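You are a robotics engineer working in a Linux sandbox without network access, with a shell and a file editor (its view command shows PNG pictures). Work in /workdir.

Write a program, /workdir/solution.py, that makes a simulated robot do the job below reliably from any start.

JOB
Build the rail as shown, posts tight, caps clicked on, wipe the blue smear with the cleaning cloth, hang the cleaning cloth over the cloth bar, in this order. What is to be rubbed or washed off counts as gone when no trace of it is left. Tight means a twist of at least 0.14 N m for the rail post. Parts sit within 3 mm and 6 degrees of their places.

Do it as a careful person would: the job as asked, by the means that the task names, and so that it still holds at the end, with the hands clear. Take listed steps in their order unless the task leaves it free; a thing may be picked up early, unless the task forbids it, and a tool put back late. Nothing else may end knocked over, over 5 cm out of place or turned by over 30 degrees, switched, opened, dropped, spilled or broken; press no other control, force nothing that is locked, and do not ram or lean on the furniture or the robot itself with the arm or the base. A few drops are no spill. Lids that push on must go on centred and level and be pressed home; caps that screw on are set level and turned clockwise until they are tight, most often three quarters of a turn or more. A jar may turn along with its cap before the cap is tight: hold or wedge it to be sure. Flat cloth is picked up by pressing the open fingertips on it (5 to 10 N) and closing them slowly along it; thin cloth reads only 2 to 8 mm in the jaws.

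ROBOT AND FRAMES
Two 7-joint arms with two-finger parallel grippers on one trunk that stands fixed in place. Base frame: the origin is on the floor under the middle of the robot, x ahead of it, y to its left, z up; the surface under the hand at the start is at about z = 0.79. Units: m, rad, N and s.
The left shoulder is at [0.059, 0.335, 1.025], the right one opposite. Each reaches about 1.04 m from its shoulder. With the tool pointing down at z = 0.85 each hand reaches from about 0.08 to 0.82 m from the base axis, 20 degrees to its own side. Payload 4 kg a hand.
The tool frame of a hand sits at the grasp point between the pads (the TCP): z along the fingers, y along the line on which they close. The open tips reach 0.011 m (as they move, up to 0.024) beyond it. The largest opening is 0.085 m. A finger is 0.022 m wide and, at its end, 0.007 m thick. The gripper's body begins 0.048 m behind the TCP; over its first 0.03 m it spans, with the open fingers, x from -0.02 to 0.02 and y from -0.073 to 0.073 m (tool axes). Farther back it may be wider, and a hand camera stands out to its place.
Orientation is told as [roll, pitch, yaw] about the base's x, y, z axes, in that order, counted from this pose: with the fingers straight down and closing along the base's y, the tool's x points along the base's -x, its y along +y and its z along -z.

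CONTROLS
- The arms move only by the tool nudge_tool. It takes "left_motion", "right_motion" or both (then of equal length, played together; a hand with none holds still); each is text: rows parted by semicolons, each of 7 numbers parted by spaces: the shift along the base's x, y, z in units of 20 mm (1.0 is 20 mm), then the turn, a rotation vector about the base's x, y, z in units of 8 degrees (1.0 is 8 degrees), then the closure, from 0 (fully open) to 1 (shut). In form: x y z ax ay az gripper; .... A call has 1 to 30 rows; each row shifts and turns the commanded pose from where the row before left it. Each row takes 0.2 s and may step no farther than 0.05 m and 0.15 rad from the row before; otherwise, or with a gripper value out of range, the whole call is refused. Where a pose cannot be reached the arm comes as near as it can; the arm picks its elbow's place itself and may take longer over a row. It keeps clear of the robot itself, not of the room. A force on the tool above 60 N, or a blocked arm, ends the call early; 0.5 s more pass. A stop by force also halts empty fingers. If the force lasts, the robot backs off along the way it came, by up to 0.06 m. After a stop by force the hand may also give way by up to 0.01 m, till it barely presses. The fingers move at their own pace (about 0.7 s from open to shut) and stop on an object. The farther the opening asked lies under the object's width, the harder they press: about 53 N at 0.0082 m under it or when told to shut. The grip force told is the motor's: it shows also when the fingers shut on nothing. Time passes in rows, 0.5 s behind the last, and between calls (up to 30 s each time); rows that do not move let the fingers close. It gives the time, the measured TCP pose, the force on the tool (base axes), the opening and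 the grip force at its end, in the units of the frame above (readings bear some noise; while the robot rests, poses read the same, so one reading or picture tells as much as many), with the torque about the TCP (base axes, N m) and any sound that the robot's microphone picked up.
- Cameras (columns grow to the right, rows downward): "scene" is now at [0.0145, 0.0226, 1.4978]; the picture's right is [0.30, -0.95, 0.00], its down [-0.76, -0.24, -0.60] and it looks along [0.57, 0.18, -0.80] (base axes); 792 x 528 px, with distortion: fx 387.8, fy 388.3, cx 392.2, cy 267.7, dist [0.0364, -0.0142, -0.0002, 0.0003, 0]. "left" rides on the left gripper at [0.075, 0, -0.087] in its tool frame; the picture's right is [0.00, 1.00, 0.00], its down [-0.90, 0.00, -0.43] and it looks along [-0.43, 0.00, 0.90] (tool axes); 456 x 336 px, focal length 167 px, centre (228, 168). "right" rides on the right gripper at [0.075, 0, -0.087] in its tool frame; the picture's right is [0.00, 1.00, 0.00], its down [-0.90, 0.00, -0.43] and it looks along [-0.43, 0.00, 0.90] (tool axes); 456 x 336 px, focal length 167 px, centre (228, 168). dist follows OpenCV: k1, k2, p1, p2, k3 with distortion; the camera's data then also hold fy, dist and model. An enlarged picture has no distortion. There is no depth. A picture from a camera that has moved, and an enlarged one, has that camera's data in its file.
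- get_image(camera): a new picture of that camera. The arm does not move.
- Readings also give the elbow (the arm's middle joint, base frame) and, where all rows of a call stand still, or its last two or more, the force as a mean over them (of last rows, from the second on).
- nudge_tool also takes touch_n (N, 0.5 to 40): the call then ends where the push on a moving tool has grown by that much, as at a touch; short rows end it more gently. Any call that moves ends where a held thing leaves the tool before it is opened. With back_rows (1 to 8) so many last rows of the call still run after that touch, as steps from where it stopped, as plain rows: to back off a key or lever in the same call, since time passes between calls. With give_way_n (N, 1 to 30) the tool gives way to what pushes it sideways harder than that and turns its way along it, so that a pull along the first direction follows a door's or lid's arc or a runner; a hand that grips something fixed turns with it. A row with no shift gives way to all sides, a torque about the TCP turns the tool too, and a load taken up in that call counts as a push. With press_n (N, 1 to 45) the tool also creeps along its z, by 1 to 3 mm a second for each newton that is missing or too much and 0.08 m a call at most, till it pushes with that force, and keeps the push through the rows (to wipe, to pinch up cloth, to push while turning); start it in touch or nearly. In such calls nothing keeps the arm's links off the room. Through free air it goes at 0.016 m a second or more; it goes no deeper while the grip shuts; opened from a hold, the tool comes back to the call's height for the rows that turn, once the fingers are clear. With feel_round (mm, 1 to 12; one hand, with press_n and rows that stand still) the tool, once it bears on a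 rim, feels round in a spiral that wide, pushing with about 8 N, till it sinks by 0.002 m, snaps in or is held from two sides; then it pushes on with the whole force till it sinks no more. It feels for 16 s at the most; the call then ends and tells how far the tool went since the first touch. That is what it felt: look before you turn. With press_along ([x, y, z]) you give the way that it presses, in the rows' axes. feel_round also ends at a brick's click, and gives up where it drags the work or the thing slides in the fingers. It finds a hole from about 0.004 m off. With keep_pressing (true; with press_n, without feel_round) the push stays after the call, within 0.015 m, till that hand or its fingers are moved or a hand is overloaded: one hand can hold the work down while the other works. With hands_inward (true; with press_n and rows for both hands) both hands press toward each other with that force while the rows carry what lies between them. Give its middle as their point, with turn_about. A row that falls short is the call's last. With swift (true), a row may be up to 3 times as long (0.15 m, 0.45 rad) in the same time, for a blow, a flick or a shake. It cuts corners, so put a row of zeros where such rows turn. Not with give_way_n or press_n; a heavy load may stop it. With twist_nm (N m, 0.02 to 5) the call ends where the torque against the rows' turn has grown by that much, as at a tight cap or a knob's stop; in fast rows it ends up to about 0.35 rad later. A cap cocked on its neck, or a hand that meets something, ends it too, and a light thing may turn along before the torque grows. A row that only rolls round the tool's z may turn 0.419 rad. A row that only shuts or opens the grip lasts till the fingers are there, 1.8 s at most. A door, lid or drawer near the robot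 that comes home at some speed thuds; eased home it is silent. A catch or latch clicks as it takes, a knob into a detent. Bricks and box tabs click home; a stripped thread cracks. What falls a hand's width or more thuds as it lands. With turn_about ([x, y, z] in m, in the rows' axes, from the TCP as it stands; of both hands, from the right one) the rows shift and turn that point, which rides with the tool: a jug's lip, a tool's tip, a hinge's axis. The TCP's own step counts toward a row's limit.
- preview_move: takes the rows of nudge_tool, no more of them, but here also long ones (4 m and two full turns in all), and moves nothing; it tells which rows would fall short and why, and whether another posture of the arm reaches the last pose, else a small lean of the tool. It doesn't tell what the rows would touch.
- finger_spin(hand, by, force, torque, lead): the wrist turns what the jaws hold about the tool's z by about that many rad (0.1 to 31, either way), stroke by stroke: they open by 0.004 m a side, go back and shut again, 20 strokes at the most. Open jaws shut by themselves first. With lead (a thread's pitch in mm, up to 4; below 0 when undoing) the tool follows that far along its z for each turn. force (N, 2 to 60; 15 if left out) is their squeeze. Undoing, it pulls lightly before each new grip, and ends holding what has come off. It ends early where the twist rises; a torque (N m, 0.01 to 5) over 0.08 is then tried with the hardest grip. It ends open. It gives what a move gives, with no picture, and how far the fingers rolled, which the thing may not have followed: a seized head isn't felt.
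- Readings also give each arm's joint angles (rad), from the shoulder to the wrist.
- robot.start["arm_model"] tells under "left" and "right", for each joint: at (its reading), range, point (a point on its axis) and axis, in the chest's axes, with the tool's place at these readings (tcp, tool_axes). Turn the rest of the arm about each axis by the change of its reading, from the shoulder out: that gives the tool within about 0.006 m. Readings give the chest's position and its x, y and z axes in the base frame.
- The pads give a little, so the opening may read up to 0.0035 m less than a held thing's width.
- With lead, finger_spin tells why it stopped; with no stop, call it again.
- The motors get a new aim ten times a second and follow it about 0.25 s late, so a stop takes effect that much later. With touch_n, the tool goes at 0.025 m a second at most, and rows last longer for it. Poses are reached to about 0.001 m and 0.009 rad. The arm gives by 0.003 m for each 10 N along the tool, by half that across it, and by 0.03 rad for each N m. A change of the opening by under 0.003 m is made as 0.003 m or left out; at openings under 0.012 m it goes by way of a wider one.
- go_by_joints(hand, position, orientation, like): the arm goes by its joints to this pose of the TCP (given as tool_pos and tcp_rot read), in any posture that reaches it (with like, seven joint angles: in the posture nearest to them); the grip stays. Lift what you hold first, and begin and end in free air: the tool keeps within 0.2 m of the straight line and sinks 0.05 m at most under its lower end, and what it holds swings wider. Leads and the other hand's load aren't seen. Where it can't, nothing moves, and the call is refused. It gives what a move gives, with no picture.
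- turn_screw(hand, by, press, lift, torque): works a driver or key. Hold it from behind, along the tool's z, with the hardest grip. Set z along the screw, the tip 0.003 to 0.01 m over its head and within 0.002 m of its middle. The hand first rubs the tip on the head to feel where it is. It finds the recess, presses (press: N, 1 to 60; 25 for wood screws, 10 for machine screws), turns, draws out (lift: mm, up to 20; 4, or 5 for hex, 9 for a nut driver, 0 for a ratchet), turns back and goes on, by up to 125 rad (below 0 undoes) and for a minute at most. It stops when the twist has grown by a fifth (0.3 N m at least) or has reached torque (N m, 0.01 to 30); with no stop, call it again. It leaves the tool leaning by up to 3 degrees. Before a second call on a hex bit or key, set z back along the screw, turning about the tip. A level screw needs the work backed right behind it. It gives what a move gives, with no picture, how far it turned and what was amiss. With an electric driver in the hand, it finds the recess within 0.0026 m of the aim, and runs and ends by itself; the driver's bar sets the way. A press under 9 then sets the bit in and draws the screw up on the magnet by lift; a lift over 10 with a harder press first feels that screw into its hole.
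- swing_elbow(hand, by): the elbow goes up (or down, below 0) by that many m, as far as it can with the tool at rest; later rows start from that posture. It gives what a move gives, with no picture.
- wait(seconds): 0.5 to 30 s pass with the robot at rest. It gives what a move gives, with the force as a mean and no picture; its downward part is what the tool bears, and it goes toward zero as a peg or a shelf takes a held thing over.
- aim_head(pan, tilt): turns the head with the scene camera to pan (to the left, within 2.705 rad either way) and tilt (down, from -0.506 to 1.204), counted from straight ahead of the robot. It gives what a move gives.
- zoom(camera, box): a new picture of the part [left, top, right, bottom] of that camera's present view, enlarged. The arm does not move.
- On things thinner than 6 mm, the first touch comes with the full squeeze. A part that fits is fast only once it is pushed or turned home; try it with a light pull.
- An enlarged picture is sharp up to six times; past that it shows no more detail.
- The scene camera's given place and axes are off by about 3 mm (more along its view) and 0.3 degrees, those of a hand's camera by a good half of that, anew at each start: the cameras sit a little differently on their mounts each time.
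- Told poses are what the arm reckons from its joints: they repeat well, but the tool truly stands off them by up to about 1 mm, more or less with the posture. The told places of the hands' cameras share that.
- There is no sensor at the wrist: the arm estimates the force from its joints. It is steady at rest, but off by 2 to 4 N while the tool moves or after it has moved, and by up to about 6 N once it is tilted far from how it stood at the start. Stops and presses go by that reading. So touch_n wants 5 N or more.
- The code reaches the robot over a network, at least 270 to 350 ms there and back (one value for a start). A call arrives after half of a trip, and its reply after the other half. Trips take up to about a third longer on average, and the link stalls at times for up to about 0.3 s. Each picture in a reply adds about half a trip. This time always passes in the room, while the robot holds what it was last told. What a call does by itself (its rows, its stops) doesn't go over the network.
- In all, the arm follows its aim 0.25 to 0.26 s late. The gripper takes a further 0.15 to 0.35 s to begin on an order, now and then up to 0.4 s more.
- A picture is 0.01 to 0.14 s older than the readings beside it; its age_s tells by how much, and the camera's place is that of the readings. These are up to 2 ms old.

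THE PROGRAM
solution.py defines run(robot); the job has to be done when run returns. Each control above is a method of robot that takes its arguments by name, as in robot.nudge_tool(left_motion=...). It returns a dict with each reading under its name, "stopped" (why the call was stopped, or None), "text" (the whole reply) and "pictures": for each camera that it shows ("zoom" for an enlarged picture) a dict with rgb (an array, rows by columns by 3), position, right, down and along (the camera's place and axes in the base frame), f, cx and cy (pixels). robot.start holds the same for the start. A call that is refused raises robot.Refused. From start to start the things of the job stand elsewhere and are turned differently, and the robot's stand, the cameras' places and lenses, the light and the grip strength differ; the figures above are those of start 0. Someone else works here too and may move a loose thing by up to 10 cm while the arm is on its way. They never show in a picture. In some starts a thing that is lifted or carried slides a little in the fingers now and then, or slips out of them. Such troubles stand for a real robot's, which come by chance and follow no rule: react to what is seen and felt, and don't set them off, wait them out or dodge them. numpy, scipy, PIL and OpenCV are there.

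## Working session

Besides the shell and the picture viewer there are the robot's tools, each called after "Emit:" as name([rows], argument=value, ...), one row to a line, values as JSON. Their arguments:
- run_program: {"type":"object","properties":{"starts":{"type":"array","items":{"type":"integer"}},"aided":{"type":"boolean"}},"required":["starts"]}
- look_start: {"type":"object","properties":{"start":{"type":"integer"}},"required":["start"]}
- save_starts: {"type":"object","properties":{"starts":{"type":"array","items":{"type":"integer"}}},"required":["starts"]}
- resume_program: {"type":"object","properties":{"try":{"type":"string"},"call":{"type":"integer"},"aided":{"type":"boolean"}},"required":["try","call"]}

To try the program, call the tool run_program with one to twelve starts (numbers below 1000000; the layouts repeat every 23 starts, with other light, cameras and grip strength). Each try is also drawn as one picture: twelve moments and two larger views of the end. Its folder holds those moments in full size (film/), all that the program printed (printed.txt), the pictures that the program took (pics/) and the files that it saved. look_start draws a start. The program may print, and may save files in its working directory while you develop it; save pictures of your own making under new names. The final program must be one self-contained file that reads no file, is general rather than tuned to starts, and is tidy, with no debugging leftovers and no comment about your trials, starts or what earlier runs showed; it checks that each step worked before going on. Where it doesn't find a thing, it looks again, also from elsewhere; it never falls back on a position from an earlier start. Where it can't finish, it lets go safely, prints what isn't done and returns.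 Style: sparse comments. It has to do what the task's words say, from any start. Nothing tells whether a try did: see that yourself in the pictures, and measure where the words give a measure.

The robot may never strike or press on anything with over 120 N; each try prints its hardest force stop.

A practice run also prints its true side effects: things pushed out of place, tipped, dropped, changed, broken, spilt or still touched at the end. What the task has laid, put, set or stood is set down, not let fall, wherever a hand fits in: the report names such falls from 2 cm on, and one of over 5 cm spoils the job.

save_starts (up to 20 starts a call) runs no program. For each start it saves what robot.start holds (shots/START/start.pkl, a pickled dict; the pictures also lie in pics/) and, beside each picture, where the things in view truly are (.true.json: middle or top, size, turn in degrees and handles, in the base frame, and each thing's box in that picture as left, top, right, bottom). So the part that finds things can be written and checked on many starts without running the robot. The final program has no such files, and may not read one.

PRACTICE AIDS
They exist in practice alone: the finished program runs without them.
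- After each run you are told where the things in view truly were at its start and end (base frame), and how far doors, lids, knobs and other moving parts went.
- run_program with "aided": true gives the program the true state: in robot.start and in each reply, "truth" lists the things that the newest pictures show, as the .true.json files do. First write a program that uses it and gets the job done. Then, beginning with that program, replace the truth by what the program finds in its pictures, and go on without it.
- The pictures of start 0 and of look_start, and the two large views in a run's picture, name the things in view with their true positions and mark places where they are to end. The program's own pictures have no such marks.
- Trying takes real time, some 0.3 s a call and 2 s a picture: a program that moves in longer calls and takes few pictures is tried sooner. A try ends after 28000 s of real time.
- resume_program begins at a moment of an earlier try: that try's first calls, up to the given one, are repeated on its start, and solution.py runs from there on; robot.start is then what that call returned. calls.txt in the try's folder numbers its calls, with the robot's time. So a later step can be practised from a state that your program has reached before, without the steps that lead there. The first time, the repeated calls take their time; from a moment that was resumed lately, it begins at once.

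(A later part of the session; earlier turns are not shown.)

```bash
cd /workdir && cat src/7_build.py src/5_planning.py
```

```text
# ---------------------------------------------------------------- building the rail

TOUCH = 6.0
POST_TORQUE = 0.25
# The tilts at which a cap comes to rest, best first, and from how far off it settles there.
CAP_RESTS = ((0.0, 0.7), (np.pi / 2, 0.2), (np.pi, 0.3))


def is_tipped(part):
    return part.shape is CAP and tilt_of(part.pose) > 0.13


class Builder:
    def __init__(self, place):
        self.place, self.rig = place, place.rig

    def entry_pose(self, part):
        """Where a part comes to rest before it is screwed or pressed home."""
        return shifted(self.place.foot @ part.seat, {POST: THREAD_LENGTH, CAP: 0.002}.get(part.shape, 0.0) * Z)

    def seats(self, part):
        return [(0.0, pose) for pose in twins(part.shape, self.entry_pose(part))]

    def cap_rests(self, rest, reach, hold):
        """Poses on the open board from which a cap so held settles at the tilt `rest`."""
        rests = []
        for lean in LEANS:
            up = attitude(0, lean)[2]
            miss = abs(angle_between(up, hold[:3, 2]) - rest)
            if miss > reach:
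                continue
            lowest = min((apply(hold, CAP.corners) @ up).min(), (hand_points(2 * CAP_RADIUS) @ up).min() - 0.0015)
            for (x, y), facing in itertools.product(OPEN_SPOTS, FACINGS[::2]):
                pose = frame(apply(self.place.board, (x, y, BOARD_THICK - lowest)), attitude(facing, lean)) @ hold
                awkward = 10 * abs(apart(pose[:3, 3], SHOULDER["left"]) - 0.43) + 40 * x ** 2 + 1 - pose[0, 2]
                rests.append((3 * miss + awkward, pose))
        return rests

    def ways_down(self, part):
        """Ways to set a part down, best first; each gives the (cost, pose) options for a hold."""
        if part.shape is CAP:
            return [partial(self.cap_rests, *rest) for rest in CAP_RESTS]
        poses = [part.pose]
        if part.shape is BAR and abs(part.pose[2, 2]) < 0.9:
            poses = [shifted(part.pose, 0.014 * Z) @ frame(axes=turn(roll * X)) for roll in (-0.8, -0.6, 0.6, 0.8)]
        return [lambda hold: [(3 - 3 * abs(pose[2, 2]), twin) for pose in poses for twin in twins(part.shape, pose)]]

    def choose_grip(self, part):
        """A grip that takes a part to its seat; failing that, one that leaves it handier or more nearly right side up."""
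        aims = [] if is_tipped(part) else [lambda hold: self.seats(part)]
        aims += self.ways_down(part) if part.shape in (CAP, BAR) else []
        on_its_side = part.shape is CAP and abs(tilt_of(part.pose) - np.pi / 2) < 0.3
        ways, obstacles = [HANDLING[part.shape]] + [CAP_BY_FACES] * on_its_side, self.place.obstacles(part)
        for aim, how, side in itertools.product(aims, ways, SHOULDER):
            grip = plan_grip(side, how, part.pose, aim, obstacles)
            if grip is not None:
                return side, how, grip
        raise Stuck(f"no hand can get a grip on the {part.shape.name}")

    def pick(self, part):
        place, shape = self.place, part.shape
        side, how, grip = self.choose_grip(part)
        hand, hold = place.use(side), inverse(grip) @ part.pose
        hand.open_to(how.width + JAW_PLAY)
        place.travel(backed_off(shape, grip))
        views = self.rig.watch(side, shape, part.pose) or self.rig.look(side, apply(grip, 0.04 * X), 0.06)
        if shape in (TRAY, BAR):
            views += self.rig.watch("scene", shape, part.pose)
        found = fit(shape, part.pose, views, (0.002, 0.002, 0.0003, 0, 0, 0.005), blockers=place.things(part))
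        if found.quality < 0.8 * SURE or np.abs(found.pose - part.pose)[:3, 3].max() > 0.004:
            raise Setback(f"the {shape.name} is not where it was")
        grip = found.pose @ inverse(hold)
        if hand.follow(backed_off(shape, grip), grip, step=0.005, touch_n=TOUCH + 3):
            raise Setback(f"the fingers met something on their way to the {shape.name}")
        hand.settle(grip)
        hand.open_to(how.squeeze)
        if not hand.grips(how.width):
            raise Setback(f"the jaws did not close on the {shape.name}")
        hand.part, hand.hold = part, centred(how, inverse(hand.pose) @ found.pose)
        part.how, part.offers = how, 0
        hand.shift(0.035 * Z, step=0.007)

    def release_for(self, goals):
        hand = self.place.hand
        obstacles = self.place.obstacles(hand.part)
        return plan_release(hand.side, hand.part.how, hand.pose, hand.hold, goals, obstacles, limit=1.1)[1]

    def let_go(self):
        hand = self.place.hand
        part, hand.part = hand.part, None
        part.pose = hand.pose @ hand.hold
        hand.open_to(part.how.width + JAW_PLAY)
        hand.move(backed_off(part.shape, hand.pose), step=0.012)

    def put_down(self):
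        hand, part = self.place.hand, self.place.hand.part
        if part:
            release = self.release_for([(30 * rank + cost, pose) for rank, way in enumerate(self.ways_down(part))
                                        for cost, pose in way(hand.hold)])
            if release is None:
                raise Stuck(f"the {part.shape.name} can't be set down as it is held")
            self.place.travel(shifted(release, 0.03 * Z))
            hand.shift(-0.033 * Z, step=0.002, touch_n=TOUCH)
            self.let_go()

    def misfit(self, lift=0.0):
        """The tool pose that seats the held part, lifted so far, and how far the part's mouths are from there."""
        hand = self.place.hand
        seat = nearest_twin(hand.part.shape, self.entry_pose(hand.part), hand.pose @ hand.hold)
        goal, mouths = shifted(seat, lift * Z) @ inverse(hand.hold), apply(hand.hold, hand.part.how.mouths)
        return goal, apply(hand.pose, mouths) - apply(goal, mouths)

    def has_slid_on(self):
        self.place.measure_hold()
        miss, entry = self.misfit()[1], self.place.hand.part.how.entry
        return miss[:, 2].max() < min(0.55 * entry, 0.006) and np.abs(miss[:, :2]).max() < 0.004

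    def insert(self, part, release):
        hand, how = self.place.hand, part.how
        part.offers += 1
        self.place.travel(shifted(release, (how.entry + 0.022) * Z))
        for _ in range(4):
            self.place.measure_hold()
            hover, miss = self.misfit(how.entry + 0.005)
            if np.abs(miss).max() > 0.04 or strain(hand.side, hover) > 1.2:
                raise Setback(f"the {part.shape.name} is far from its seat")
            hand.move(shifted(hover, max(miss[:, 2].min(), 0) * Z), hover, step=0.008)
            if np.abs(miss).max() < 0.003:
                break
        aside = min(0.0008 * (part.offers - 1), 0.0016) * level(2.4 * part.offers)
        hand.settle(shifted(hover, aside), apply(hand.hold, how.mouths))
        snaps = self.rig.snaps
        hand.shift(-(how.entry + 0.011) * Z, step=0.001, touch_n=TOUCH)
        if not self.has_slid_on():
            if part.shape in (POST, CAP):
                hand.stand(press_n=10, feel_round=4, press_along=[0, 0, -1])
            if not self.has_slid_on():
                raise Setback(f"the {part.shape.name} did not slide onto its seat")
        self.let_go()
        part.seated, part.fast = True, part.shape in (TRAY, BAR) or (part.shape is CAP and self.rig.snaps > snaps)

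    def come_over(self, part, z, opening):
        """Bring an upright hand over a seated part, check the part, and give the pose on its axis at this height."""
        place = self.place
        hand = place.use_for(at_height(part.pose[:3, 3], z + 0.06))
        hand.open_to(FULL_OPENING / 2)
        place.travel(hand.upright(at_height(part.pose[:3, 3], max(z + 0.03, 1.05))))
        self.height_over_seat(part)
        hand.open_to(opening)
        return frame(at_height((place.foot @ part.seat)[:3, 3], z), hand.upright(hand.pose[:3, 3])[:3, :3])

    def height_over_seat(self, part):
        place = self.place
        views = self.rig.watch(place.hand.side, part.shape, part.pose)
        place.track_rail(part.pose[:3, 3])
        seat = place.foot @ part.seat
        found = fit(part.shape, frame(at_height(seat[:3, 3], part.pose[2, 3])),
                    views + self.rig.watch("scene", part.shape, part.pose), (0.001, 0.001, 0.003, 0.01, 0.01, 0),
                    seat, place.things(part))
        if found.quality < 0.8 * SURE:
            part.seated = False
            raise Setback(f"the {part.shape.name} is not on its seat")
        part.pose = found.pose
        return found.pose[2, 3] - seat[2, 3]

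    def tighten(self, post):
        opening = 2 * POST_RADIUS + JAW_PLAY
        grip = self.come_over(post, post.pose[2, 3] + POST_BODY - 0.009, opening)
        hand = self.place.hand
        if hand.follow(frame(at_height(grip[:3, 3], hand.pose[2, 3]), grip[:3, :3]), grip, step=0.005, touch_n=TOUCH + 3):
            raise Setback("the fingers met something on their way to the rail post")
        hand.settle(grip)
        stopped = None
        for _ in range(4):
            stopped = stopped or self.rig.call("finger_spin", hand=hand.side, by=31, force=20, torque=POST_TORQUE,
                                               lead=THREAD_PITCH)["stopped"]
        hand.stand()
        above = at_height(grip[:3, 3], 1.05)
        hand.move(frame(above, hand.pose[:3, :3]), hand.upright(above), step=0.015)
        if self.height_over_seat(post) > THREAD_LENGTH / 2 or "torque asked" not in (stopped or ""):
            raise Setback("the rail post is not screwed home")
        post.fast = True

    def click(self, cap):
        hover = self.come_over(cap, cap.pose[2, 3] + CAP_HEIGHT / 2 + tip_reach(0) + 0.006, 0.0)
        hand, snaps = self.place.hand, self.rig.snaps
        hand.move(hover, step=0.01)
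        hand.settle(hover)
        hand.shift(-0.014 * Z, step=0.002, touch_n=TOUCH)
        for force in (30, 45):
            if self.rig.snaps == snaps:
                hand.stand(10, press_n=force)
        hand.move(shifted(hover, 0.03 * Z), step=0.01)
        if self.height_over_seat(cap) > 0.001 and self.rig.snaps == snaps:
            raise Setback("the end cap did not click")
        cap.fast = True

    def advance(self, part):
        """Do the next thing that this part needs."""
        place = self.place
        if place.hand.part:
            release = self.release_for(self.seats(part))
            if release is None or is_tipped(part) or part.offers >= 5 or place.rail_lost:
                self.put_down()
            else:
                self.insert(part, release)
        elif place.rail_lost:
            place.look_afresh()
            place.find_rail()
        elif part.seated:
            (self.tighten if part.shape is POST else self.click)(part)
        else:
            place.locate(part)
            if part.shape is CAP:
                axes = turn(heading(part.pose[:3, 2]) * Z) @ turn(tilt_of(part.pose) * is_tipped(part) * Y)
                part.pose = frame(part.pose[:3, 3], axes)
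            self.pick(part)

    def recover(self):
        """After a setback, get the hand clear and find out whether and how it still holds its part."""
        hand, part = self.place.hand, self.place.hand.part
        if hand.has_slipped() and part.shape is POST and apart((hand.pose @ hand.hold)[:3, 3], part.pose[:3, 3]) > 0.005:
            part.how, hand.hold = POST_BY_PIN, frame(0.012 * Z - 0.192 * hand.hold[:3, 2], hand.hold[:3, :3])
        if hand.has_slipped():
            part.pose, hand.part = None, None
            self.rig.call("wait", seconds=2)
        if not hand.part:
            hand.open_to(hand.opening + JAW_PLAY)
            hand.shift(-0.04 * hand.pose[:3, 2] * (hand.pose[2, 3] < 1.05))
            return
        if clearance(self.place.obstacles(part), apply(hand.pose @ hand.hold, part.shape.corners)) < 0.015:
            hand.shift(0.03 * Z)
        self.place.measure_hold(at_seat=False)

    def build(self):
        for part in self.place.parts:
            persist(lambda: self.advance(part), lambda: part.fast, self.recover, tries=24)


# ---------------------------------------------------------------- planning

@dataclass
class Handling:
    shape: Shape
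    width: float        # between the pads
    squeeze: float      # the opening to ask for
    axis: np.ndarray    # the jaws close across it
    spots: list         # (point, cost) of the places to grip
    depth: float        # how far the tips reach past the spot
    play: tuple         # how far it may shift and turn in the jaws, in tool axes
    mouths: list        # the points that have to meet its seat
    entry: float        # how far it slides onto the seat


HANDLING = {how.shape: how for how in (
    Handling(TRAY, TRAY_WIDTH, TRAY_WIDTH - 0.004, X, [((x, 0, 0.014), 25 * abs(x)) for x in np.linspace(-0.09, 0.09, 7)],
             0.0055, (0.003, 0.0005, 0.002, 0.01, 0.03, 0.005), [-0.13 * X, 0.13 * X], FOOT_THICK - RECESS_FLOOR),
    Handling(POST, 2 * POST_RADIUS, 0.0, Z, [(0.16 * Z, 0.0), (0.135 * Z, 0.1)],
             0.01, (0.002, 0.0005, 0.003, 0.005, 0.03, 0.005), [0 * Z], 0.009),
    Handling(BAR, 2 * BAR_RADIUS, 0.0, X, [(x * X, 60 * abs(x)) for x in np.linspace(-0.04, 0.04, 5)],
             0.012, (0.003, 0.0005, 0.002, 0.05, 0.02, 0.004), [(x, 0, -0.006) for x in STUDS], 0.023),
    Handling(CAP, 2 * CAP_RADIUS, 0.0, Z, [(0 * Z, 0.0)],
             0.0055, (0.002, 0.0005, 0.002, 0.02, 0.08, 0.02), [-CAP_HEIGHT / 2 * Z], 0.009))}
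CAP_BY_FACES = replace(HANDLING[CAP], width=CAP_HEIGHT, axis=Y)
POST_BY_PIN = replace(HANDLING[POST], width=2 * PIN_RADIUS, play=(0.003, 0.0005, 0.005, 0.005, 0.12, 0.005))
LEANS = (0.0, 0.2, 0.4, 0.6, 0.8, 0.95, -0.3, -0.55)
FACINGS = np.arange(24) * np.pi / 12
JAW_PLAY = 0.016
LOOK_HEIGHT = 1.09


def clearance(obstacles, points):
    middle = (points.min(0) + points.max(0)) / 2
    reach = np.linalg.norm(points.max(0) - middle) + 0.03
    return min([0.03] + [s.distance(points).min() for s in obstacles if s.distance(middle) < reach])


def crowding(obstacles, pose, opening):
    """A cost for how little the hand may be off sideways before it meets something."""
    points = apply(pose, hand_points(round(opening, 3)))
    gap = clearance(obstacles, points)
    if gap > 0.01 or gap < 0.0012:
        return 0.0 if gap > 0.01 else np.inf
    for slack, cost in ((0.009, 0.0), (0.004, 0.7), (0.0015, 2.0)):
        if all(clearance(obstacles, points + slack * way) > 0.0012 for way in (X, -X, Y, -Y)):
            return cost
    return np.inf


def cheapest(options, *extras, enough=np.inf):
    """The (cost, option) with the least cost once the extras, which are slow to work out, are added."""
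    best = (np.inf, None)
    for cost, option in sorted(options, key=lambda pair: pair[0]):
        if cost >= best[0] or enough <= 0:
            break
        for extra in extras:
            cost += extra(option) if cost < best[0] else 0
        enough -= cost < np.inf
        if cost < best[0]:
            best = (cost, option)
    return best


def effort(side, *poses, limit=1.0):
    """A cost for working at these tool poses; infinite where the arm can't."""
    worst = max(strain(side, pose) for pose in poses)
    return np.inf if worst > limit else 1.5 * worst + 0.1 * abs(posture(side, poses[0])[3])


def tilt_of(pose):
    return angle_between(pose[:3, 2], Z)


def backed_off(shape, grip):
    return shifted(grip, -grip[:3, 2] * (0.07 if shape is POST else 0.05))


def grips(how, pose):
    """(cost, tool pose) for closing the jaws level across a part."""
    axis = pose[:3, :3] @ how.axis
    if abs(axis[2]) > 0.99:
        facings = [(facing, 0.0) for facing in FACINGS]
    else:
        skews = (0.0, -0.3, 0.3) if how.shape is CAP else (0.0,)
        facings = [(heading(axis) + half + skew, 3 * abs(skew)) for half in (0, np.pi) for skew in skews]
    bites = list(itertools.product((1, 0.65, 0.3), (0, -0.005, 0.005) if how.shape is CAP else (0,)))
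    for (facing, skew_cost), lean, (spot, spot_cost) in itertools.product(facings, LEANS, how.spots):
        axes = attitude(facing, lean)
        for share, aside in bites:
            position = apply(pose, spot) + axes @ (aside, 0, share * how.depth - tip_reach(how.width))
            yield skew_cost + spot_cost + abs(lean) + 3 * (1 - share) + 600 * abs(aside), frame(position, axes)


def twins(shape, pose):
    """The poses in which a part looks the same."""
    if shape is BAR:
        return [pose @ frame(axes=turn(np.pi * axis)) for axis in (0 * X, X, Y, Z)]
    return [pose @ frame(axes=turn(angle * Z)) for angle in ((0, np.pi) if shape is TRAY else FACINGS)]


def nearest_twin(shape, pose, like):
    if shape in (POST, CAP):
        return frame(pose[:3, 3], turn(swing(like[:3, 2], pose[:3, 2])) @ like[:3, :3])
    return max(twins(shape, pose), key=lambda twin: np.trace(twin[:3, :3].T @ like[:3, :3]))


def centred(how, hold):
    """A part's pose in the tool once the jaws have centred it and laid its axis along the pads."""
    axis, pads = hold[:3, :3] @ how.axis, frame(0.012 * Z)
    hold = pads @ frame(axes=turn(swing(axis, axis * (1, 0, 1)))) @ inverse(pads) @ hold
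    return shifted(hold, -apply(hold, how.shape.middle)[1] * Y)


def plan_release(side, how, grip, hold, goals, obstacles, limit=0.9):
    """The (cost, tool pose) that best brings a part, held so in the tool, to one of the (cost, pose) goals."""
    roll, sweep = posture(side, grip)[3], how.shape.corners[:, 0].max()
    releases = [(cost, goal @ inverse(hold)) for cost, goal in goals]
    return cheapest([(cost, release) for cost, release in releases if release[2, 2] < 0.1],
                    lambda release: effort(side, release, shifted(release, 0.045 * Z), limit=limit),
                    lambda release: 0.15 * abs(posture(side, release)[3] - roll),
                    lambda release: 5 * sweep * angle_between(release[:3, 1], grip[:3, 1]),
                    lambda release: crowding(obstacles, release, how.width + JAW_PLAY))


def plan_grip(side, how, pose, goals_for, obstacles):
    """The tool pose of the best grip on a part; goals_for tells where it may go in a given hold."""
    opening = how.width + JAW_PLAY

    def delivery(grip):
        hold = inverse(grip) @ pose
        if clearance(how.shape.at(hold), hand_points(round(opening, 3))) < 0.002:
            return np.inf
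        return plan_release(side, how, grip, hold, goals_for(hold), obstacles)[0]

    def room(grip):
        cost = crowding(obstacles, grip, opening)
        if cost < np.inf:
            cost += crowding(obstacles, grip, how.width) + crowding(obstacles, backed_off(how.shape, grip), opening)
        return cost

    options = [(cost + effort(side, grip, backed_off(how.shape, grip)), grip) for cost, grip in grips(how, pose)]
    return cheapest(options, room, delivery, enough=40)[1]


def plan_route(hand, goal, obstacles, room_on_counter):
    """Waypoints that take a hand to a goal clear of the obstacles; a part is carried low and well over the counter."""
    start, body = hand.pose, hand_points(round(hand.opening, 2))
    if hand.part:
        body = np.vstack([body] + [solid.surface(0.008) for solid in hand.part.shape.at(hand.hold)])
    ends = [(pose[:3, 3], clearance(obstacles, apply(pose, body))) for pose in (start, goal)]
    most_strain = max(1.15, strain(hand.side, start) + 0.1)

    def raised(pose, z):
        return shifted(pose, max(z - pose[2, 3], 0) * Z)

    def cost(waypoints):
        path = np.array([pose[:3, 3] for pose in [start] + waypoints])
        lengths, points = np.linalg.norm(np.diff(path, axis=0), axis=1), np.linspace(path[:-1], path[1:], 9)
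        if hand.part:
            fall = points[..., 2] - path[:, 2].min() + 0.03
            lengths *= 1 + 25 * (fall * np.clip(5 - 50 * room_on_counter(points), 1, 8)).mean(0)
        return lengths.sum() + 0.01 * len(waypoints)

    def blocked(waypoints, margin):
        poses = hand.route(waypoints, 0.015)
        for k in np.argsort(np.arange(len(poses)) * 0.618 % 1):
            needed = min([margin] + [gap - 0.003 + 0.2 * apart(poses[k][:3, 3], end) for end, gap in ends])
            if clearance(obstacles, apply(poses[k], body)) < needed or strain(hand.side, poses[k]) > most_strain:
                return np.inf
        return 0.0

    options = [[goal]]
    for z in min(start[2, 3], goal[2, 3]) + np.array([0, 0.025, 0.06, 0.12, 0.18, 0.24, 0.3]):
        options.append([raised(start, z), raised(goal, z), goal])
        for radius, way in itertools.product((0.06, 0.11, 0.18), FACINGS[::3]):
            via = frame(at_height(goal[:3, 3] + radius * level(way), z), goal[:3, :3])
            options.append([raised(start, z), via, raised(via, goal[2, 3]), raised(goal, z), goal])
            options.append([raised(start, z), shifted(raised(start, z), radius * level(way)), raised(goal, z), goal])
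    options = [(cost(waypoints), waypoints) for waypoints in options]
    for margin in (0.016, 0.004):
        waypoints = cheapest(options, lambda option: blocked(option, margin))[1]
        if waypoints:
            return waypoints
    raise Setback(f"the {hand.side} hand finds no free way")
```

```bash
cd /workdir && cat src/8_cloth.py src/1_geometry.py
```

```text
# ---------------------------------------------------------------- wiping, and hanging up the cloth

BASIN_INSIDE = ((-0.18, 0.11), (-0.33, 0.34))
CLOTH_THICK, CLOTH_HALF, HEM = 0.014, 0.15, 0.02
WIPE_FORCE, WIPE_OPENING, PINCH_OPENING = 10, 0.035, 0.05
WIPE_STROKES = ((-0.012, 0), (-0.012, 0.025), (-0.012, -0.02), (0.012, -0.02), (0.012, 0.025), (0, 0))


def largest_patch(mask, slimming):
    labels = ndimage.label(ndimage.binary_opening(ndimage.binary_fill_holes(mask), iterations=slimming))[0]
    return (labels > 0) & (labels == np.bincount(labels[labels > 0], minlength=1).argmax())


def cloth_on(views, grid, blockers=()):
    """The points of a grid at which one of the views shows the cloth, known by its check pattern."""
    found = (0.0, np.zeros((0, 3)))
    for view in views:
        image, seen = plan_view(view, grid, blockers)
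        light = image.mean(-1) - cv2.GaussianBlur(image.mean(-1), (0, 0), 2)
        pattern = cv2.medianBlur(np.sqrt(np.maximum(cv2.cornerMinEigenVal(light, 5), 0)), 5) * seen
        plain = np.percentile(pattern[seen], 25) if seen.any() else np.inf
        checked = cv2.erode(cv2.blur(pattern, (5, 5)), np.ones((17, 17)), borderValue=0).max()
        if checked > max(2.6 * plain, 0.12, found[0]):
            found = (checked, grid[ndimage.binary_erosion(largest_patch(pattern > 0.62 * checked, 6))])
    return found[1]


def blueness(view, grid, blockers=()):
    """How much bluer than its surroundings each point of a grid looks; NaN where it is hidden."""
    image, seen = plan_view(view, grid, blockers)
    blue = cv2.GaussianBlur(2 * np.log(image[..., 2] / image[..., 0]), (0, 0), 1.5)
    return np.where(seen, blue - np.median(blue[seen] if seen.any() else 0), np.nan)


class Cleaner:
    def __init__(self, place):
        self.place, self.rig, self.hand = place, place.rig, place.rig.hands["right"]
        self.smear = self.cloth = None
        self.wiped = self.hung = False
        self.pinches = 0

    def find_smear(self):
        basin = self.place.basin
        grid = apply(basin, plan_grid(BASIN_INSIDE, BASIN_DECK - COUNTER))
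        for y in (None, -0.24, 0.0):
            views = self.rig.look("scene", basin[:3, 3], 0.3) if y is None else self.look_down(apply(basin, (-0.06, y, 0)))
            for view in views:
                points = grid[largest_patch(blueness(view, grid, self.place.things()) > 0.12, 2)]
                if len(points) > 150:
                    self.smear = points.mean(0)
                    return
        raise Setback("the blue smear is not to be seen")

    def look_down(self, point):
        hand, obstacles = self.place.use("right"), self.place.obstacles()
        poses = [frame(at_height(point - back * X, z), attitude(0, 0.25)) for z in (0.96, 1.07) for back in (0.1, 0.04, 0.16)]
        pose = cheapest(enumerate(poses), lambda pose: crowding(obstacles, pose, FULL_OPENING) + effort("right", pose))[1]
        if pose is None:
            raise Setback("there is no place to look from")
        hand.open_to(WIPE_OPENING)
        self.place.travel(pose)
        return self.rig.look("right", point, 0.16)

    def cloth_near(self, point, views):
        grid = plan_grid([(middle - 0.2, middle + 0.2) for middle in point[:2]], BASIN_DECK + CLOTH_THICK)
        points = cloth_on(views, grid, self.place.things()[len(FOOT.solids) + 1:])
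        if len(points) < 600:
            raise Setback("the cleaning cloth is not where it was")
        return points

    def find_cloth(self):
        """The points that the lying cloth covers: sought by the head's camera, measured by the hand's."""
        place = self.place
        grid = apply(place.basin, plan_grid(((-0.5, 0.12), (-0.4, 0.34)), CLOTH_THICK))
        for _ in range(2):
            views = [view for x in (0, -0.33) for view in self.rig.look("scene", apply(place.basin, x * X), 0.3)]
            points = cloth_on(views, grid)
            if len(points) > 600:
                return self.cloth_near(points.mean(0), self.look_down(points.mean(0) - 0.03 * X))
            place.park()
        raise Setback("the cleaning cloth is not to be found")

    def reach(self, points, opening, facings=(0.0,)):
        """The (cost, tool pose) with the fingertips at the first point, leaning so that they can go to the others too."""
        options, obstacles = [], self.place.obstacles()
        for facing, lean in itertools.product(facings, (0.1, 0.2, 0.3, 0.4, 0.5)):
            poses = [frame(point, attitude(facing, lean)) @ frame(-tip_reach(opening) * Z) for point in points]
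            options.append((effort("right", *poses) + lean + abs(facing), poses))
        cost, poses = cheapest(options, lambda poses: sum(crowding(obstacles, pose, opening) for pose in poses))
        return cost, poses and poses[0]

    def wipe(self):
        """Press on the cloth, rub it to and fro over the smear, slide it off again and look for what is left."""
        if self.smear is None:
            self.find_smear()
        hand, start, rest = self.hand, self.find_cloth().mean(0), self.smear + (0.105, -0.015, 0)
        hover = self.reach([at_height(start, 0.855), at_height(self.smear, 0.825)], WIPE_OPENING)[1]
        if hover is None:
            raise Setback("the cleaning cloth is out of reach")
        self.place.travel(hover)
        hand.shift(-0.1 * Z, step=0.005, touch_n=TOUCH + 1)
        spots, steps = [start] + [self.smear + (x, y, 0) for x, y in WIPE_STROKES] + [rest], []
        for a, b in zip(spots, spots[1:]):
            count = int(apart(a, b) / 0.018) + 1
            steps += [(at_height(b - a, 0) / count, 0 * Z)] * count
        hand.nudge(steps, press_n=WIPE_FORCE)
        hand.shift(0.05 * Z, step=0.025)
        views = self.look_down(self.smear + 0.065 * X)
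        self.cloth = self.cloth_near(rest, views)
        grid = plan_grid([(middle - 0.036, middle + 0.036) for middle in self.smear[:2]], BASIN_DECK)
        is_bare = np.linalg.norm(self.cloth - self.smear, axis=1).min() > 0.035
        self.wiped = is_bare and (blueness(views[0], grid)[np.linalg.norm(grid - self.smear, axis=2) < 0.033] < 0.05).all()

    def holds_cloth(self):
        return self.hand.closure == 1 and self.hand.opening > 0.0015

    def take_cloth(self):
        """Pinch the cloth at a corner, that of its fold where it can be reached, and lift it so that it falls open."""
        hand, points, self.cloth = self.hand, self.find_cloth() if self.cloth is None else self.cloth, None
        middle, inset = points.mean(0), 0.017 + 0.01 * min(self.pinches, 3)
        self.pinches += 1
        corners = [points[np.argmax(points @ level(way))] for way in FACINGS[::3]]
        spots = [(-100 * (apart(corner, middle) + (corner - middle) @ (0.3, 0.3, 0)), corner + inset * unit(middle - corner))
                 for corner in corners]

        def approach(spot):
            return self.reach([at_height(spot, z) for z in (0.84, 0.82, 0.9)], PINCH_OPENING, (0.0, 1.5, -1.5))

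        spot = cheapest(spots, lambda spot: approach(spot)[0])[1]
        if spot is None:
            raise Setback("the cleaning cloth is out of reach")
        hover = approach(spot)[1]
        hand.open_to(PINCH_OPENING)
        self.place.travel(shifted(hover, 0.015 * Z))
        hand.shift(-0.16 * Z, step=0.006, touch_n=TOUCH)
        hand.open_to(0)
        hand.follow(shifted(hover, 0.02 * Z))
        if not self.holds_cloth():
            raise Setback("the jaws did not close on the cleaning cloth")
        inward = min(0.0, self.place.basin[0, 3] - 0.06 - hover[0, 3])
        tops = [frame(at_height(hover[:3, 3] + inward * X, 1.1), attitude(heading(hover[:3, 0]), lean)) for lean in LEANS]
        self.place.travel(min(tops, key=lambda top: strain("right", top)))

    def upright_grid(self, y, top):
        """A grid in a plane along the bar, from a height over the foot downward."""
        grid = plan_grid(((-top, 0.0), (-0.17, 0.17)), y)
        return apply(self.place.foot, grid[..., [1, 2, 0]] * (1, 1, -1))

    def drape(self):
        """Carry the cloth against the bar, so high that only its long flap stays behind, and lower it till it is even."""
        hand, place, bar_z = self.hand, self.place, self.place.bar.seat[2, 3]
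        place.track_rail()
        side, along = np.sign(apply(inverse(place.foot), hand.pose[:3, 3])[1]), 0.0

        def pinch_at(beyond, above, lean=0.1):
            return place.foot @ frame((along, -side * beyond, bar_z + above), attitude(np.pi, lean)) @ frame(-0.02 * Z)

        lean = min((0.1, 0.25, 0.4, 0.55), key=lambda lean: strain("right", pinch_at(-0.08, 0.125, lean)) + lean)
        gap = abs(apply(inverse(place.foot), hand.pose[:3, 3])[1])
        hand.follow(shifted(hand.pose, side * max(0.12 - gap, 0) * place.foot[:3, 1]),
                    pinch_at(-0.12, 0.11, lean + 0.15), pinch_at(-0.07, 0.125, lean), step=0.04)
        place.track_rail()
        pinch = apply(inverse(place.foot) @ hand.pose, 0.02 * Z)
        hanging = cloth_on(self.rig.look("scene", hand.pose[:3, 3] - 0.15 * Z, 0.2), self.upright_grid(*pinch[1:]))
        span = 0.037
        if len(hanging):
            hanging = apply(inverse(place.foot), hanging) - pinch
            along, length = np.clip(-hanging[:, 0].mean(), -0.04, 0.04), HEM - np.percentile(hanging[:, 2], 1)
            span = length - CLOTH_HALF if length > 0.24 else span
        hand.follow(pinch_at(-0.07, 0.125, lean), pinch_at(0, 0.125, lean), pinch_at(0.06, 0.11), step=0.02)
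        hand.follow(pinch_at(0.03, max(0.1, span)), pinch_at(0.75 * span, 0.75 * span), pinch_at(span, 0.01), step=0.012)
        hand.open_to(0.03)
        hand.move(shifted(hand.pose, 0.07 * Z - 0.01 * side * place.foot[:3, 1]), place.home(hand), step=0.04)
        self.rig.call("wait", seconds=4)
        self.hung = self.covers_bar()

    def covers_bar(self):
        """Whether the head's camera shows cloth that hangs from the bar and hides a stretch of it."""
        place, bar_z = self.place, self.place.bar.seat[2, 3]
        views, grid = self.rig.look("scene", apply(place.foot, 0.13 * Z), 0.2), self.upright_grid(0, bar_z + 0.03)
        points = apply(inverse(place.foot), cloth_on(views, grid))
        on_bar = points[np.abs(points[:, 2] - bar_z) < BAR_RADIUS, 0]
        if not len(on_bar) or points[:, 2].min() > bar_z - 0.06:
            return False
        ends = np.percentile(on_bar, (10, 90))
        stretch = Shape(BAR.name, [rod(ends[0] * X, ends[1] * X + 0.001 * X, BAR_RADIUS)], [], [])
        return fit(stretch, place.bar.pose, views, (0, 0.002, 0.002, 0, 0, 0)).support < 0.5

    def hang(self):
        if not self.holds_cloth():
            self.take_cloth()
        self.drape()

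    def put_down(self):
        if self.holds_cloth():
            self.place.travel(frame(at_height(self.smear + 0.04 * X, 1.05), attitude(0, 0.4)))
            self.hand.shift(-0.21 * Z, touch_n=TOUCH)
            self.hand.open_to(WIPE_OPENING)

    def recover(self):
        self.cloth = None
        if not self.holds_cloth():
            self.hand.open_to(WIPE_OPENING)
        self.hand.shift(0.04 * Z * (self.hand.pose[2, 3] < 1.05))
"""Build the cloth rail, wipe the blue smear and hang the cloth over the bar."""
import itertools
from collections import namedtuple
from contextlib import suppress
from dataclasses import dataclass, replace
from functools import lru_cache, partial

import cv2
import numpy as np
from scipy import fft, ndimage
from scipy.spatial.transform import Rotation

X, Y, Z = np.eye(3)
TOOL_DOWN = np.diag([-1.0, 1.0, -1.0])

SHOULDER = {"left": np.array([0.059, 0.335, 1.025]), "right": np.array([0.059, -0.335, 1.025])}
UPPER_ARM, FOREARM, WRIST = 0.4208, 0.3143, 0.3095
FULL_OPENING = 0.085

COUNTER, BASIN_DECK = 0.79, 0.794
BOARD_THICK, FOOT_THICK, RECESS_FLOOR = 0.008, 0.014, 0.008
STUD_X, STUD_TOP, THREAD_LENGTH, THREAD_PITCH = 0.186, 0.028, 0.005, 1.25
POST_RADIUS, POST_BODY, POST_LENGTH, PIN_RADIUS = 0.0125, 0.18, 0.203, 0.004
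BAR_RADIUS, EYE_RADIUS, CAP_RADIUS, CAP_HEIGHT = 0.006, 0.0125, 0.0123, 0.0168
TRAY_WIDTH, TRAY_HEIGHT = 0.054, 0.018


# ---------------------------------------------------------------- geometry

def unit(v):
    return v / np.maximum(np.linalg.norm(v, axis=-1, keepdims=True), 1e-12)


def turn(vector):
    return Rotation.from_rotvec(vector).as_matrix()


def rotvec(matrix):
    return Rotation.from_matrix(matrix).as_rotvec()


def frame(position=(0, 0, 0), axes=np.eye(3)):
    pose = np.eye(4)
    pose[:3, :3], pose[:3, 3] = axes, position
    return pose


def inverse(pose):
    return frame(-pose[:3, :3].T @ pose[:3, 3], pose[:3, :3].T)


def apply(pose, points):
    return np.asarray(points) @ pose[:3, :3].T + pose[:3, 3]


def shifted(pose, by):
    return frame(pose[:3, 3] + by, pose[:3, :3])


def at_height(point, z):
    return np.array([point[0], point[1], z])


def apart(a, b):
    """Level distance between two points."""
    return float(np.hypot(a[0] - b[0], a[1] - b[1]))


def heading(v):
    return float(np.arctan2(v[1], v[0]))


def level(angle):
    return np.array([np.cos(angle), np.sin(angle), 0.0])


def angle_between(a, b):
    return float(np.arctan2(np.linalg.norm(np.cross(a, b)), a @ b))


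def swing(a, b):
    """Rotation vector of the shortest turn from a to b."""
    return unit(np.cross(a, b)) * angle_between(a, b)


def wrap(angle):
    return (angle + np.pi) % (2 * np.pi) - np.pi


def circle(radius, z=0.0, x=0.0, count=48):
    a = np.arange(count) * 2 * np.pi / count
    return np.column_stack([x + radius * np.cos(a), radius * np.sin(a), np.full(count, z)])


def rectangle(length, width, z, corner=0.0):
    points = []
    for k, (sx, sy) in enumerate([(1, 1), (-1, 1), (-1, -1), (1, -1)]):
        centre = np.array([sx * (length / 2 - corner), sy * (width / 2 - corner), z])
        points += [centre + corner * level((k + s) * np.pi / 2) for s in np.linspace(0, 1, 6 if corner else 1)]
    return np.array(points)


class Solid:
    """A box, or a cylinder about its own z."""

    def __init__(self, pose, half, is_round=False):
        self.pose, self.half, self.is_round = pose, np.asarray(half, float), is_round

    def moved(self, pose):
        return Solid(pose @ self.pose, self.half, self.is_round)

    def local(self, points):
        return (points - self.pose[:3, 3]) @ self.pose[:3, :3]

    def distance(self, points):
        q = np.abs(self.local(points))
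        if self.is_round:
            q[..., 0], q[..., 1] = np.hypot(q[..., 0], q[..., 1]), 0
        q -= self.half
        outside = np.maximum(q, 0)
        inside = np.minimum(np.maximum(np.maximum(q[..., 0], q[..., 1]), q[..., 2]), 0)
        return np.sqrt(np.einsum("...i,...i", outside, outside)) + inside

    def hides(self, eye, points, grow=0.0):
        origin, half = self.local(eye), self.half + grow
        ray = self.local(points) - origin + 1e-12
        a, b = (-half - origin) / ray, (half - origin) / ray
        enter, leave = np.minimum(a, b).max(-1), np.maximum(a, b).min(-1)
        if self.is_round:
            square = ray[..., 0] ** 2 + ray[..., 1] ** 2
            middle = -(ray[..., :2] @ origin[:2]) / square
            root = np.sqrt(np.maximum(middle ** 2 - (origin[:2] @ origin[:2] - half[0] ** 2) / square, 0))
            enter, leave = np.maximum(enter, middle - root), np.minimum(leave, middle + root)
        return (enter < leave) & (leave > 0) & (enter < 1)

    def corners(self):
        if self.is_round:
            return apply(self.pose, np.vstack([circle(self.half[0], s * self.half[2]) for s in (-1, 1)]))
        return apply(self.pose, np.array(list(itertools.product((-1, 1), repeat=3))) * self.half)

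    def surface(self, spacing):
        axes = [np.linspace(-h, h, int(2 * h / spacing) + 2) for h in self.half]
        if self.is_round:
            count = max(6, int(2 * np.pi * self.half[0] / spacing))
            return apply(self.pose, np.vstack([circle(self.half[0], z, count=count) for z in axes[2]]))
        grid = np.stack(np.meshgrid(*axes), -1).reshape(-1, 3)
        return apply(self.pose, grid[(np.abs(grid) > self.half - 1e-9).any(1)])


def box(x, y, z):
    low, high = np.array([x, y, z], float).T
    return Solid(frame((low + high) / 2), np.abs(high - low) / 2)


def slab(length, width, low, high):
    return box((-length / 2, length / 2), (-width / 2, width / 2), (low, high))


def rod(a, b, radius):
    a, b = np.asarray(a, float), np.asarray(b, float)
    return Solid(frame((a + b) / 2, turn(swing(Z, unit(b - a)))), (radius, radius, np.linalg.norm(b - a) / 2), True)


class Shape:
    """How a thing looks: its solids, rims as (loop, side it is seen from), and sights as (point, radius) to zoom on."""

    def __init__(self, name, solids, rims, sights, hulls=None):
        self.name, self.solids, self.rims, self.sights = name, solids, rims, sights
        self.hulls = [s.corners() for s in solids] if hulls is None else hulls
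        self.corners = np.vstack([s.corners() for s in solids])
        self.middle = solids[0].pose[:3, 3]

    def at(self, pose):
        return [s.moved(pose) for s in self.solids]

    def joined(self, other, pose):
        rims = [(apply(pose, loop), side) for loop, side in other.rims]
        hulls = [apply(pose, hull) for hull in other.hulls]
        return Shape(self.name, self.solids + other.at(pose), self.rims + rims, self.sights, self.hulls + hulls)


# ---------------------------------------------------------------- models of the things and of the hand

STUDS = (-STUD_X, STUD_X)
FOOT = Shape("rail foot",
             [slab(0.412, 0.096, 0, FOOT_THICK)] + [rod((x, 0, FOOT_THICK), (x, 0, STUD_TOP), 0.004) for x in STUDS],
             [(rectangle(0.412, 0.096, FOOT_THICK), 1), (rectangle(0.264, 0.058, FOOT_THICK), 1)],
             [((x, 0, FOOT_THICK), 0.09) for x in (-0.14, 0.14)])
TRAY = Shape("drip tray", [slab(0.26, TRAY_WIDTH, 0, TRAY_HEIGHT)],
             [(rectangle(0.26, TRAY_WIDTH, TRAY_HEIGHT, 0.008), 1), (rectangle(0.255, 0.049, TRAY_HEIGHT, 0.006), 1)],
             [((x, 0, 0.01), 0.065) for x in (-0.09, 0.09)], hulls=[])
POST = Shape("rail post", [rod(0 * Z, POST_BODY * Z, POST_RADIUS), rod(POST_BODY * Z, POST_LENGTH * Z, PIN_RADIUS)],
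             [(circle(0.0118, POST_BODY), 1), (circle(0.003, POST_LENGTH), 1), (circle(0.0118), -1)],
             [(0.025 * Z, 0.045), (0.18 * Z, 0.035)],
             [np.vstack([circle(POST_RADIUS, z) for z in (0.0007, POST_BODY - 0.0007)]),
              np.vstack([circle(PIN_RADIUS, z) for z in (POST_BODY, POST_LENGTH - 0.001)] + [circle(0.003, POST_LENGTH)])])
POST_PIN = Shape("post's pin", POST.solids, [], [], POST.hulls[1:])
BAR = Shape("cloth bar",
            [rod(-0.176 * X, 0.176 * X, BAR_RADIUS)] + [rod((x, 0, -0.006), (x, 0, 0.006), EYE_RADIUS) for x in STUDS],
            [(circle(r, side * 0.006, x), side) for r in (EYE_RADIUS, 0.0056) for side in (-1, 1) for x in STUDS],
            [(x * X, 0.04) for x in STUDS])
CAP = Shape("end cap", [rod(-CAP_HEIGHT / 2 * Z, CAP_HEIGHT / 2 * Z, CAP_RADIUS)],
            [], [(0 * Z, 0.035)],
            [np.vstack([circle(CAP_RADIUS, -CAP_HEIGHT / 2)]
                       + [circle(0.01 + 0.0023 * np.cos(a), 0.0061 + 0.0023 * np.sin(a))
                          for a in np.linspace(0, np.pi / 2, 4)])])
CAP_HOLE = Shape("cap's hole", CAP.solids, [(circle(0.0053, -CAP_HEIGHT / 2), -1)], [], hulls=[])
BOARD = Shape("parts board", [slab(0.41, 0.19, 0, BOARD_THICK - 0.0005)], [(rectangle(0.409, 0.189, BOARD_THICK), 1)],
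              [(x * X, 0.13) for x in (-0.11, 0.11)])

# What stands on and round the board, in its frame: pegs and cradles, then the leaflet and the toiletries behind.
PEGS = ((0.14, 0.058, 0), (0.07, 0.058, 0))
OPEN_SPOTS = ((-0.05, 0.045), (0.0, 0.045), (0.0, 0.0), (0.04, -0.01), (0.15, -0.005))
BOARD_FITTINGS = ([rod(peg, at_height(peg, 0.022), 0.005) for peg in PEGS]
                  + [box((x - 0.006, x + 0.006), (-0.091, -0.049), (0, 0.022)) for x in (-0.115, 0.115)])
BYSTANDERS = [box((-0.66, -0.212), (-0.115, 0.09), (0, 0.268)), box((-0.7, -0.06), (0.33, 0.6), (0, 0.3))]

# The furniture, from the middle of the basin: counter top, rims, tap, walls and cabinet.
BASIN_OUTLINE = rectangle(0.478, 0.817, 0.02)
COUNTER_TOP, BOWL = box((-0.503, 0.245), (-0.166, 1.3), (-0.3, 0)), slab(0.42, 0.76, -0.3, 0)
FURNITURE = [COUNTER_TOP, slab(0.478, 0.817, 0, BASIN_DECK - COUNTER),
             box((-0.239, -0.187), (-0.408, 0.408), (0, 0.026)), box((0.12, 0.239), (-0.408, 0.408), (0, 0.026)),
             box((-0.239, 0.239), (0.36, 0.408), (0, 0.026)), box((-0.239, 0.239), (-0.408, -0.34), (0, 0.026)),
             box((0.02, 0.239), (0.05, 0.12), (0, 0.2)), box((0.2, 0.5), (-0.5, 1.3), (0, 1.2)),
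             box((-0.8, 0.3), (-0.7, -0.415), (-0.8, 1.2))]

TRUNK = [rod(shoulder - 0.3 * Z, shoulder + 0.2 * Z, 0.1) for shoulder in SHOULDER.values()]


def tip_reach(opening):
    """How far the fingertips stand beyond the TCP."""
    return float(np.sqrt(0.0571 ** 2 - (opening / 2 - 0.006) ** 2)) - 0.0331


def finger_solids(opening):
    tip, inner = tip_reach(opening), opening / 2
    return [box((-0.011, 0.011), (s * inner, s * (inner + thick)), (tip - 0.038, tip - back))
            for s in (-1, 1) for thick, back in ((0.007, 0), (0.014, 0.008))]


def hand_solids(opening):
    tip, inner = tip_reach(opening), opening / 2
    links = [box((-0.018, 0.018), (s * inner / 2, s * outer), (-0.095, front)) for s in (-1, 1)
             for outer, front in ((inner + 0.033, tip - 0.04), (0.05 + inner / 2, -0.05))]
    return links + [box((-0.02, 0.02), (-0.04, 0.04), (-0.1, -0.048)), rod(-0.095 * Z, -0.26 * Z, 0.039),
                    box((-0.056, -0.03), (-0.022, 0.022), (-0.118, -0.08)),
                    box((0.03, 0.078), (-0.047, 0.047), (-0.165, -0.14)), rod(-0.255 * Z, -0.36 * Z, 0.065)]


CAMERA_BLOCK = box((0.05, 0.098), (-0.014, 0.014), (-0.12, -0.078))


@lru_cache(maxsize=None)
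def hand_points(opening):
    """Points on the hand's surface, in tool axes."""
    return np.vstack([s.surface(0.006) for s in finger_solids(opening)]
                     + [s.surface(0.016) for s in hand_solids(opening) + [CAMERA_BLOCK]])
```

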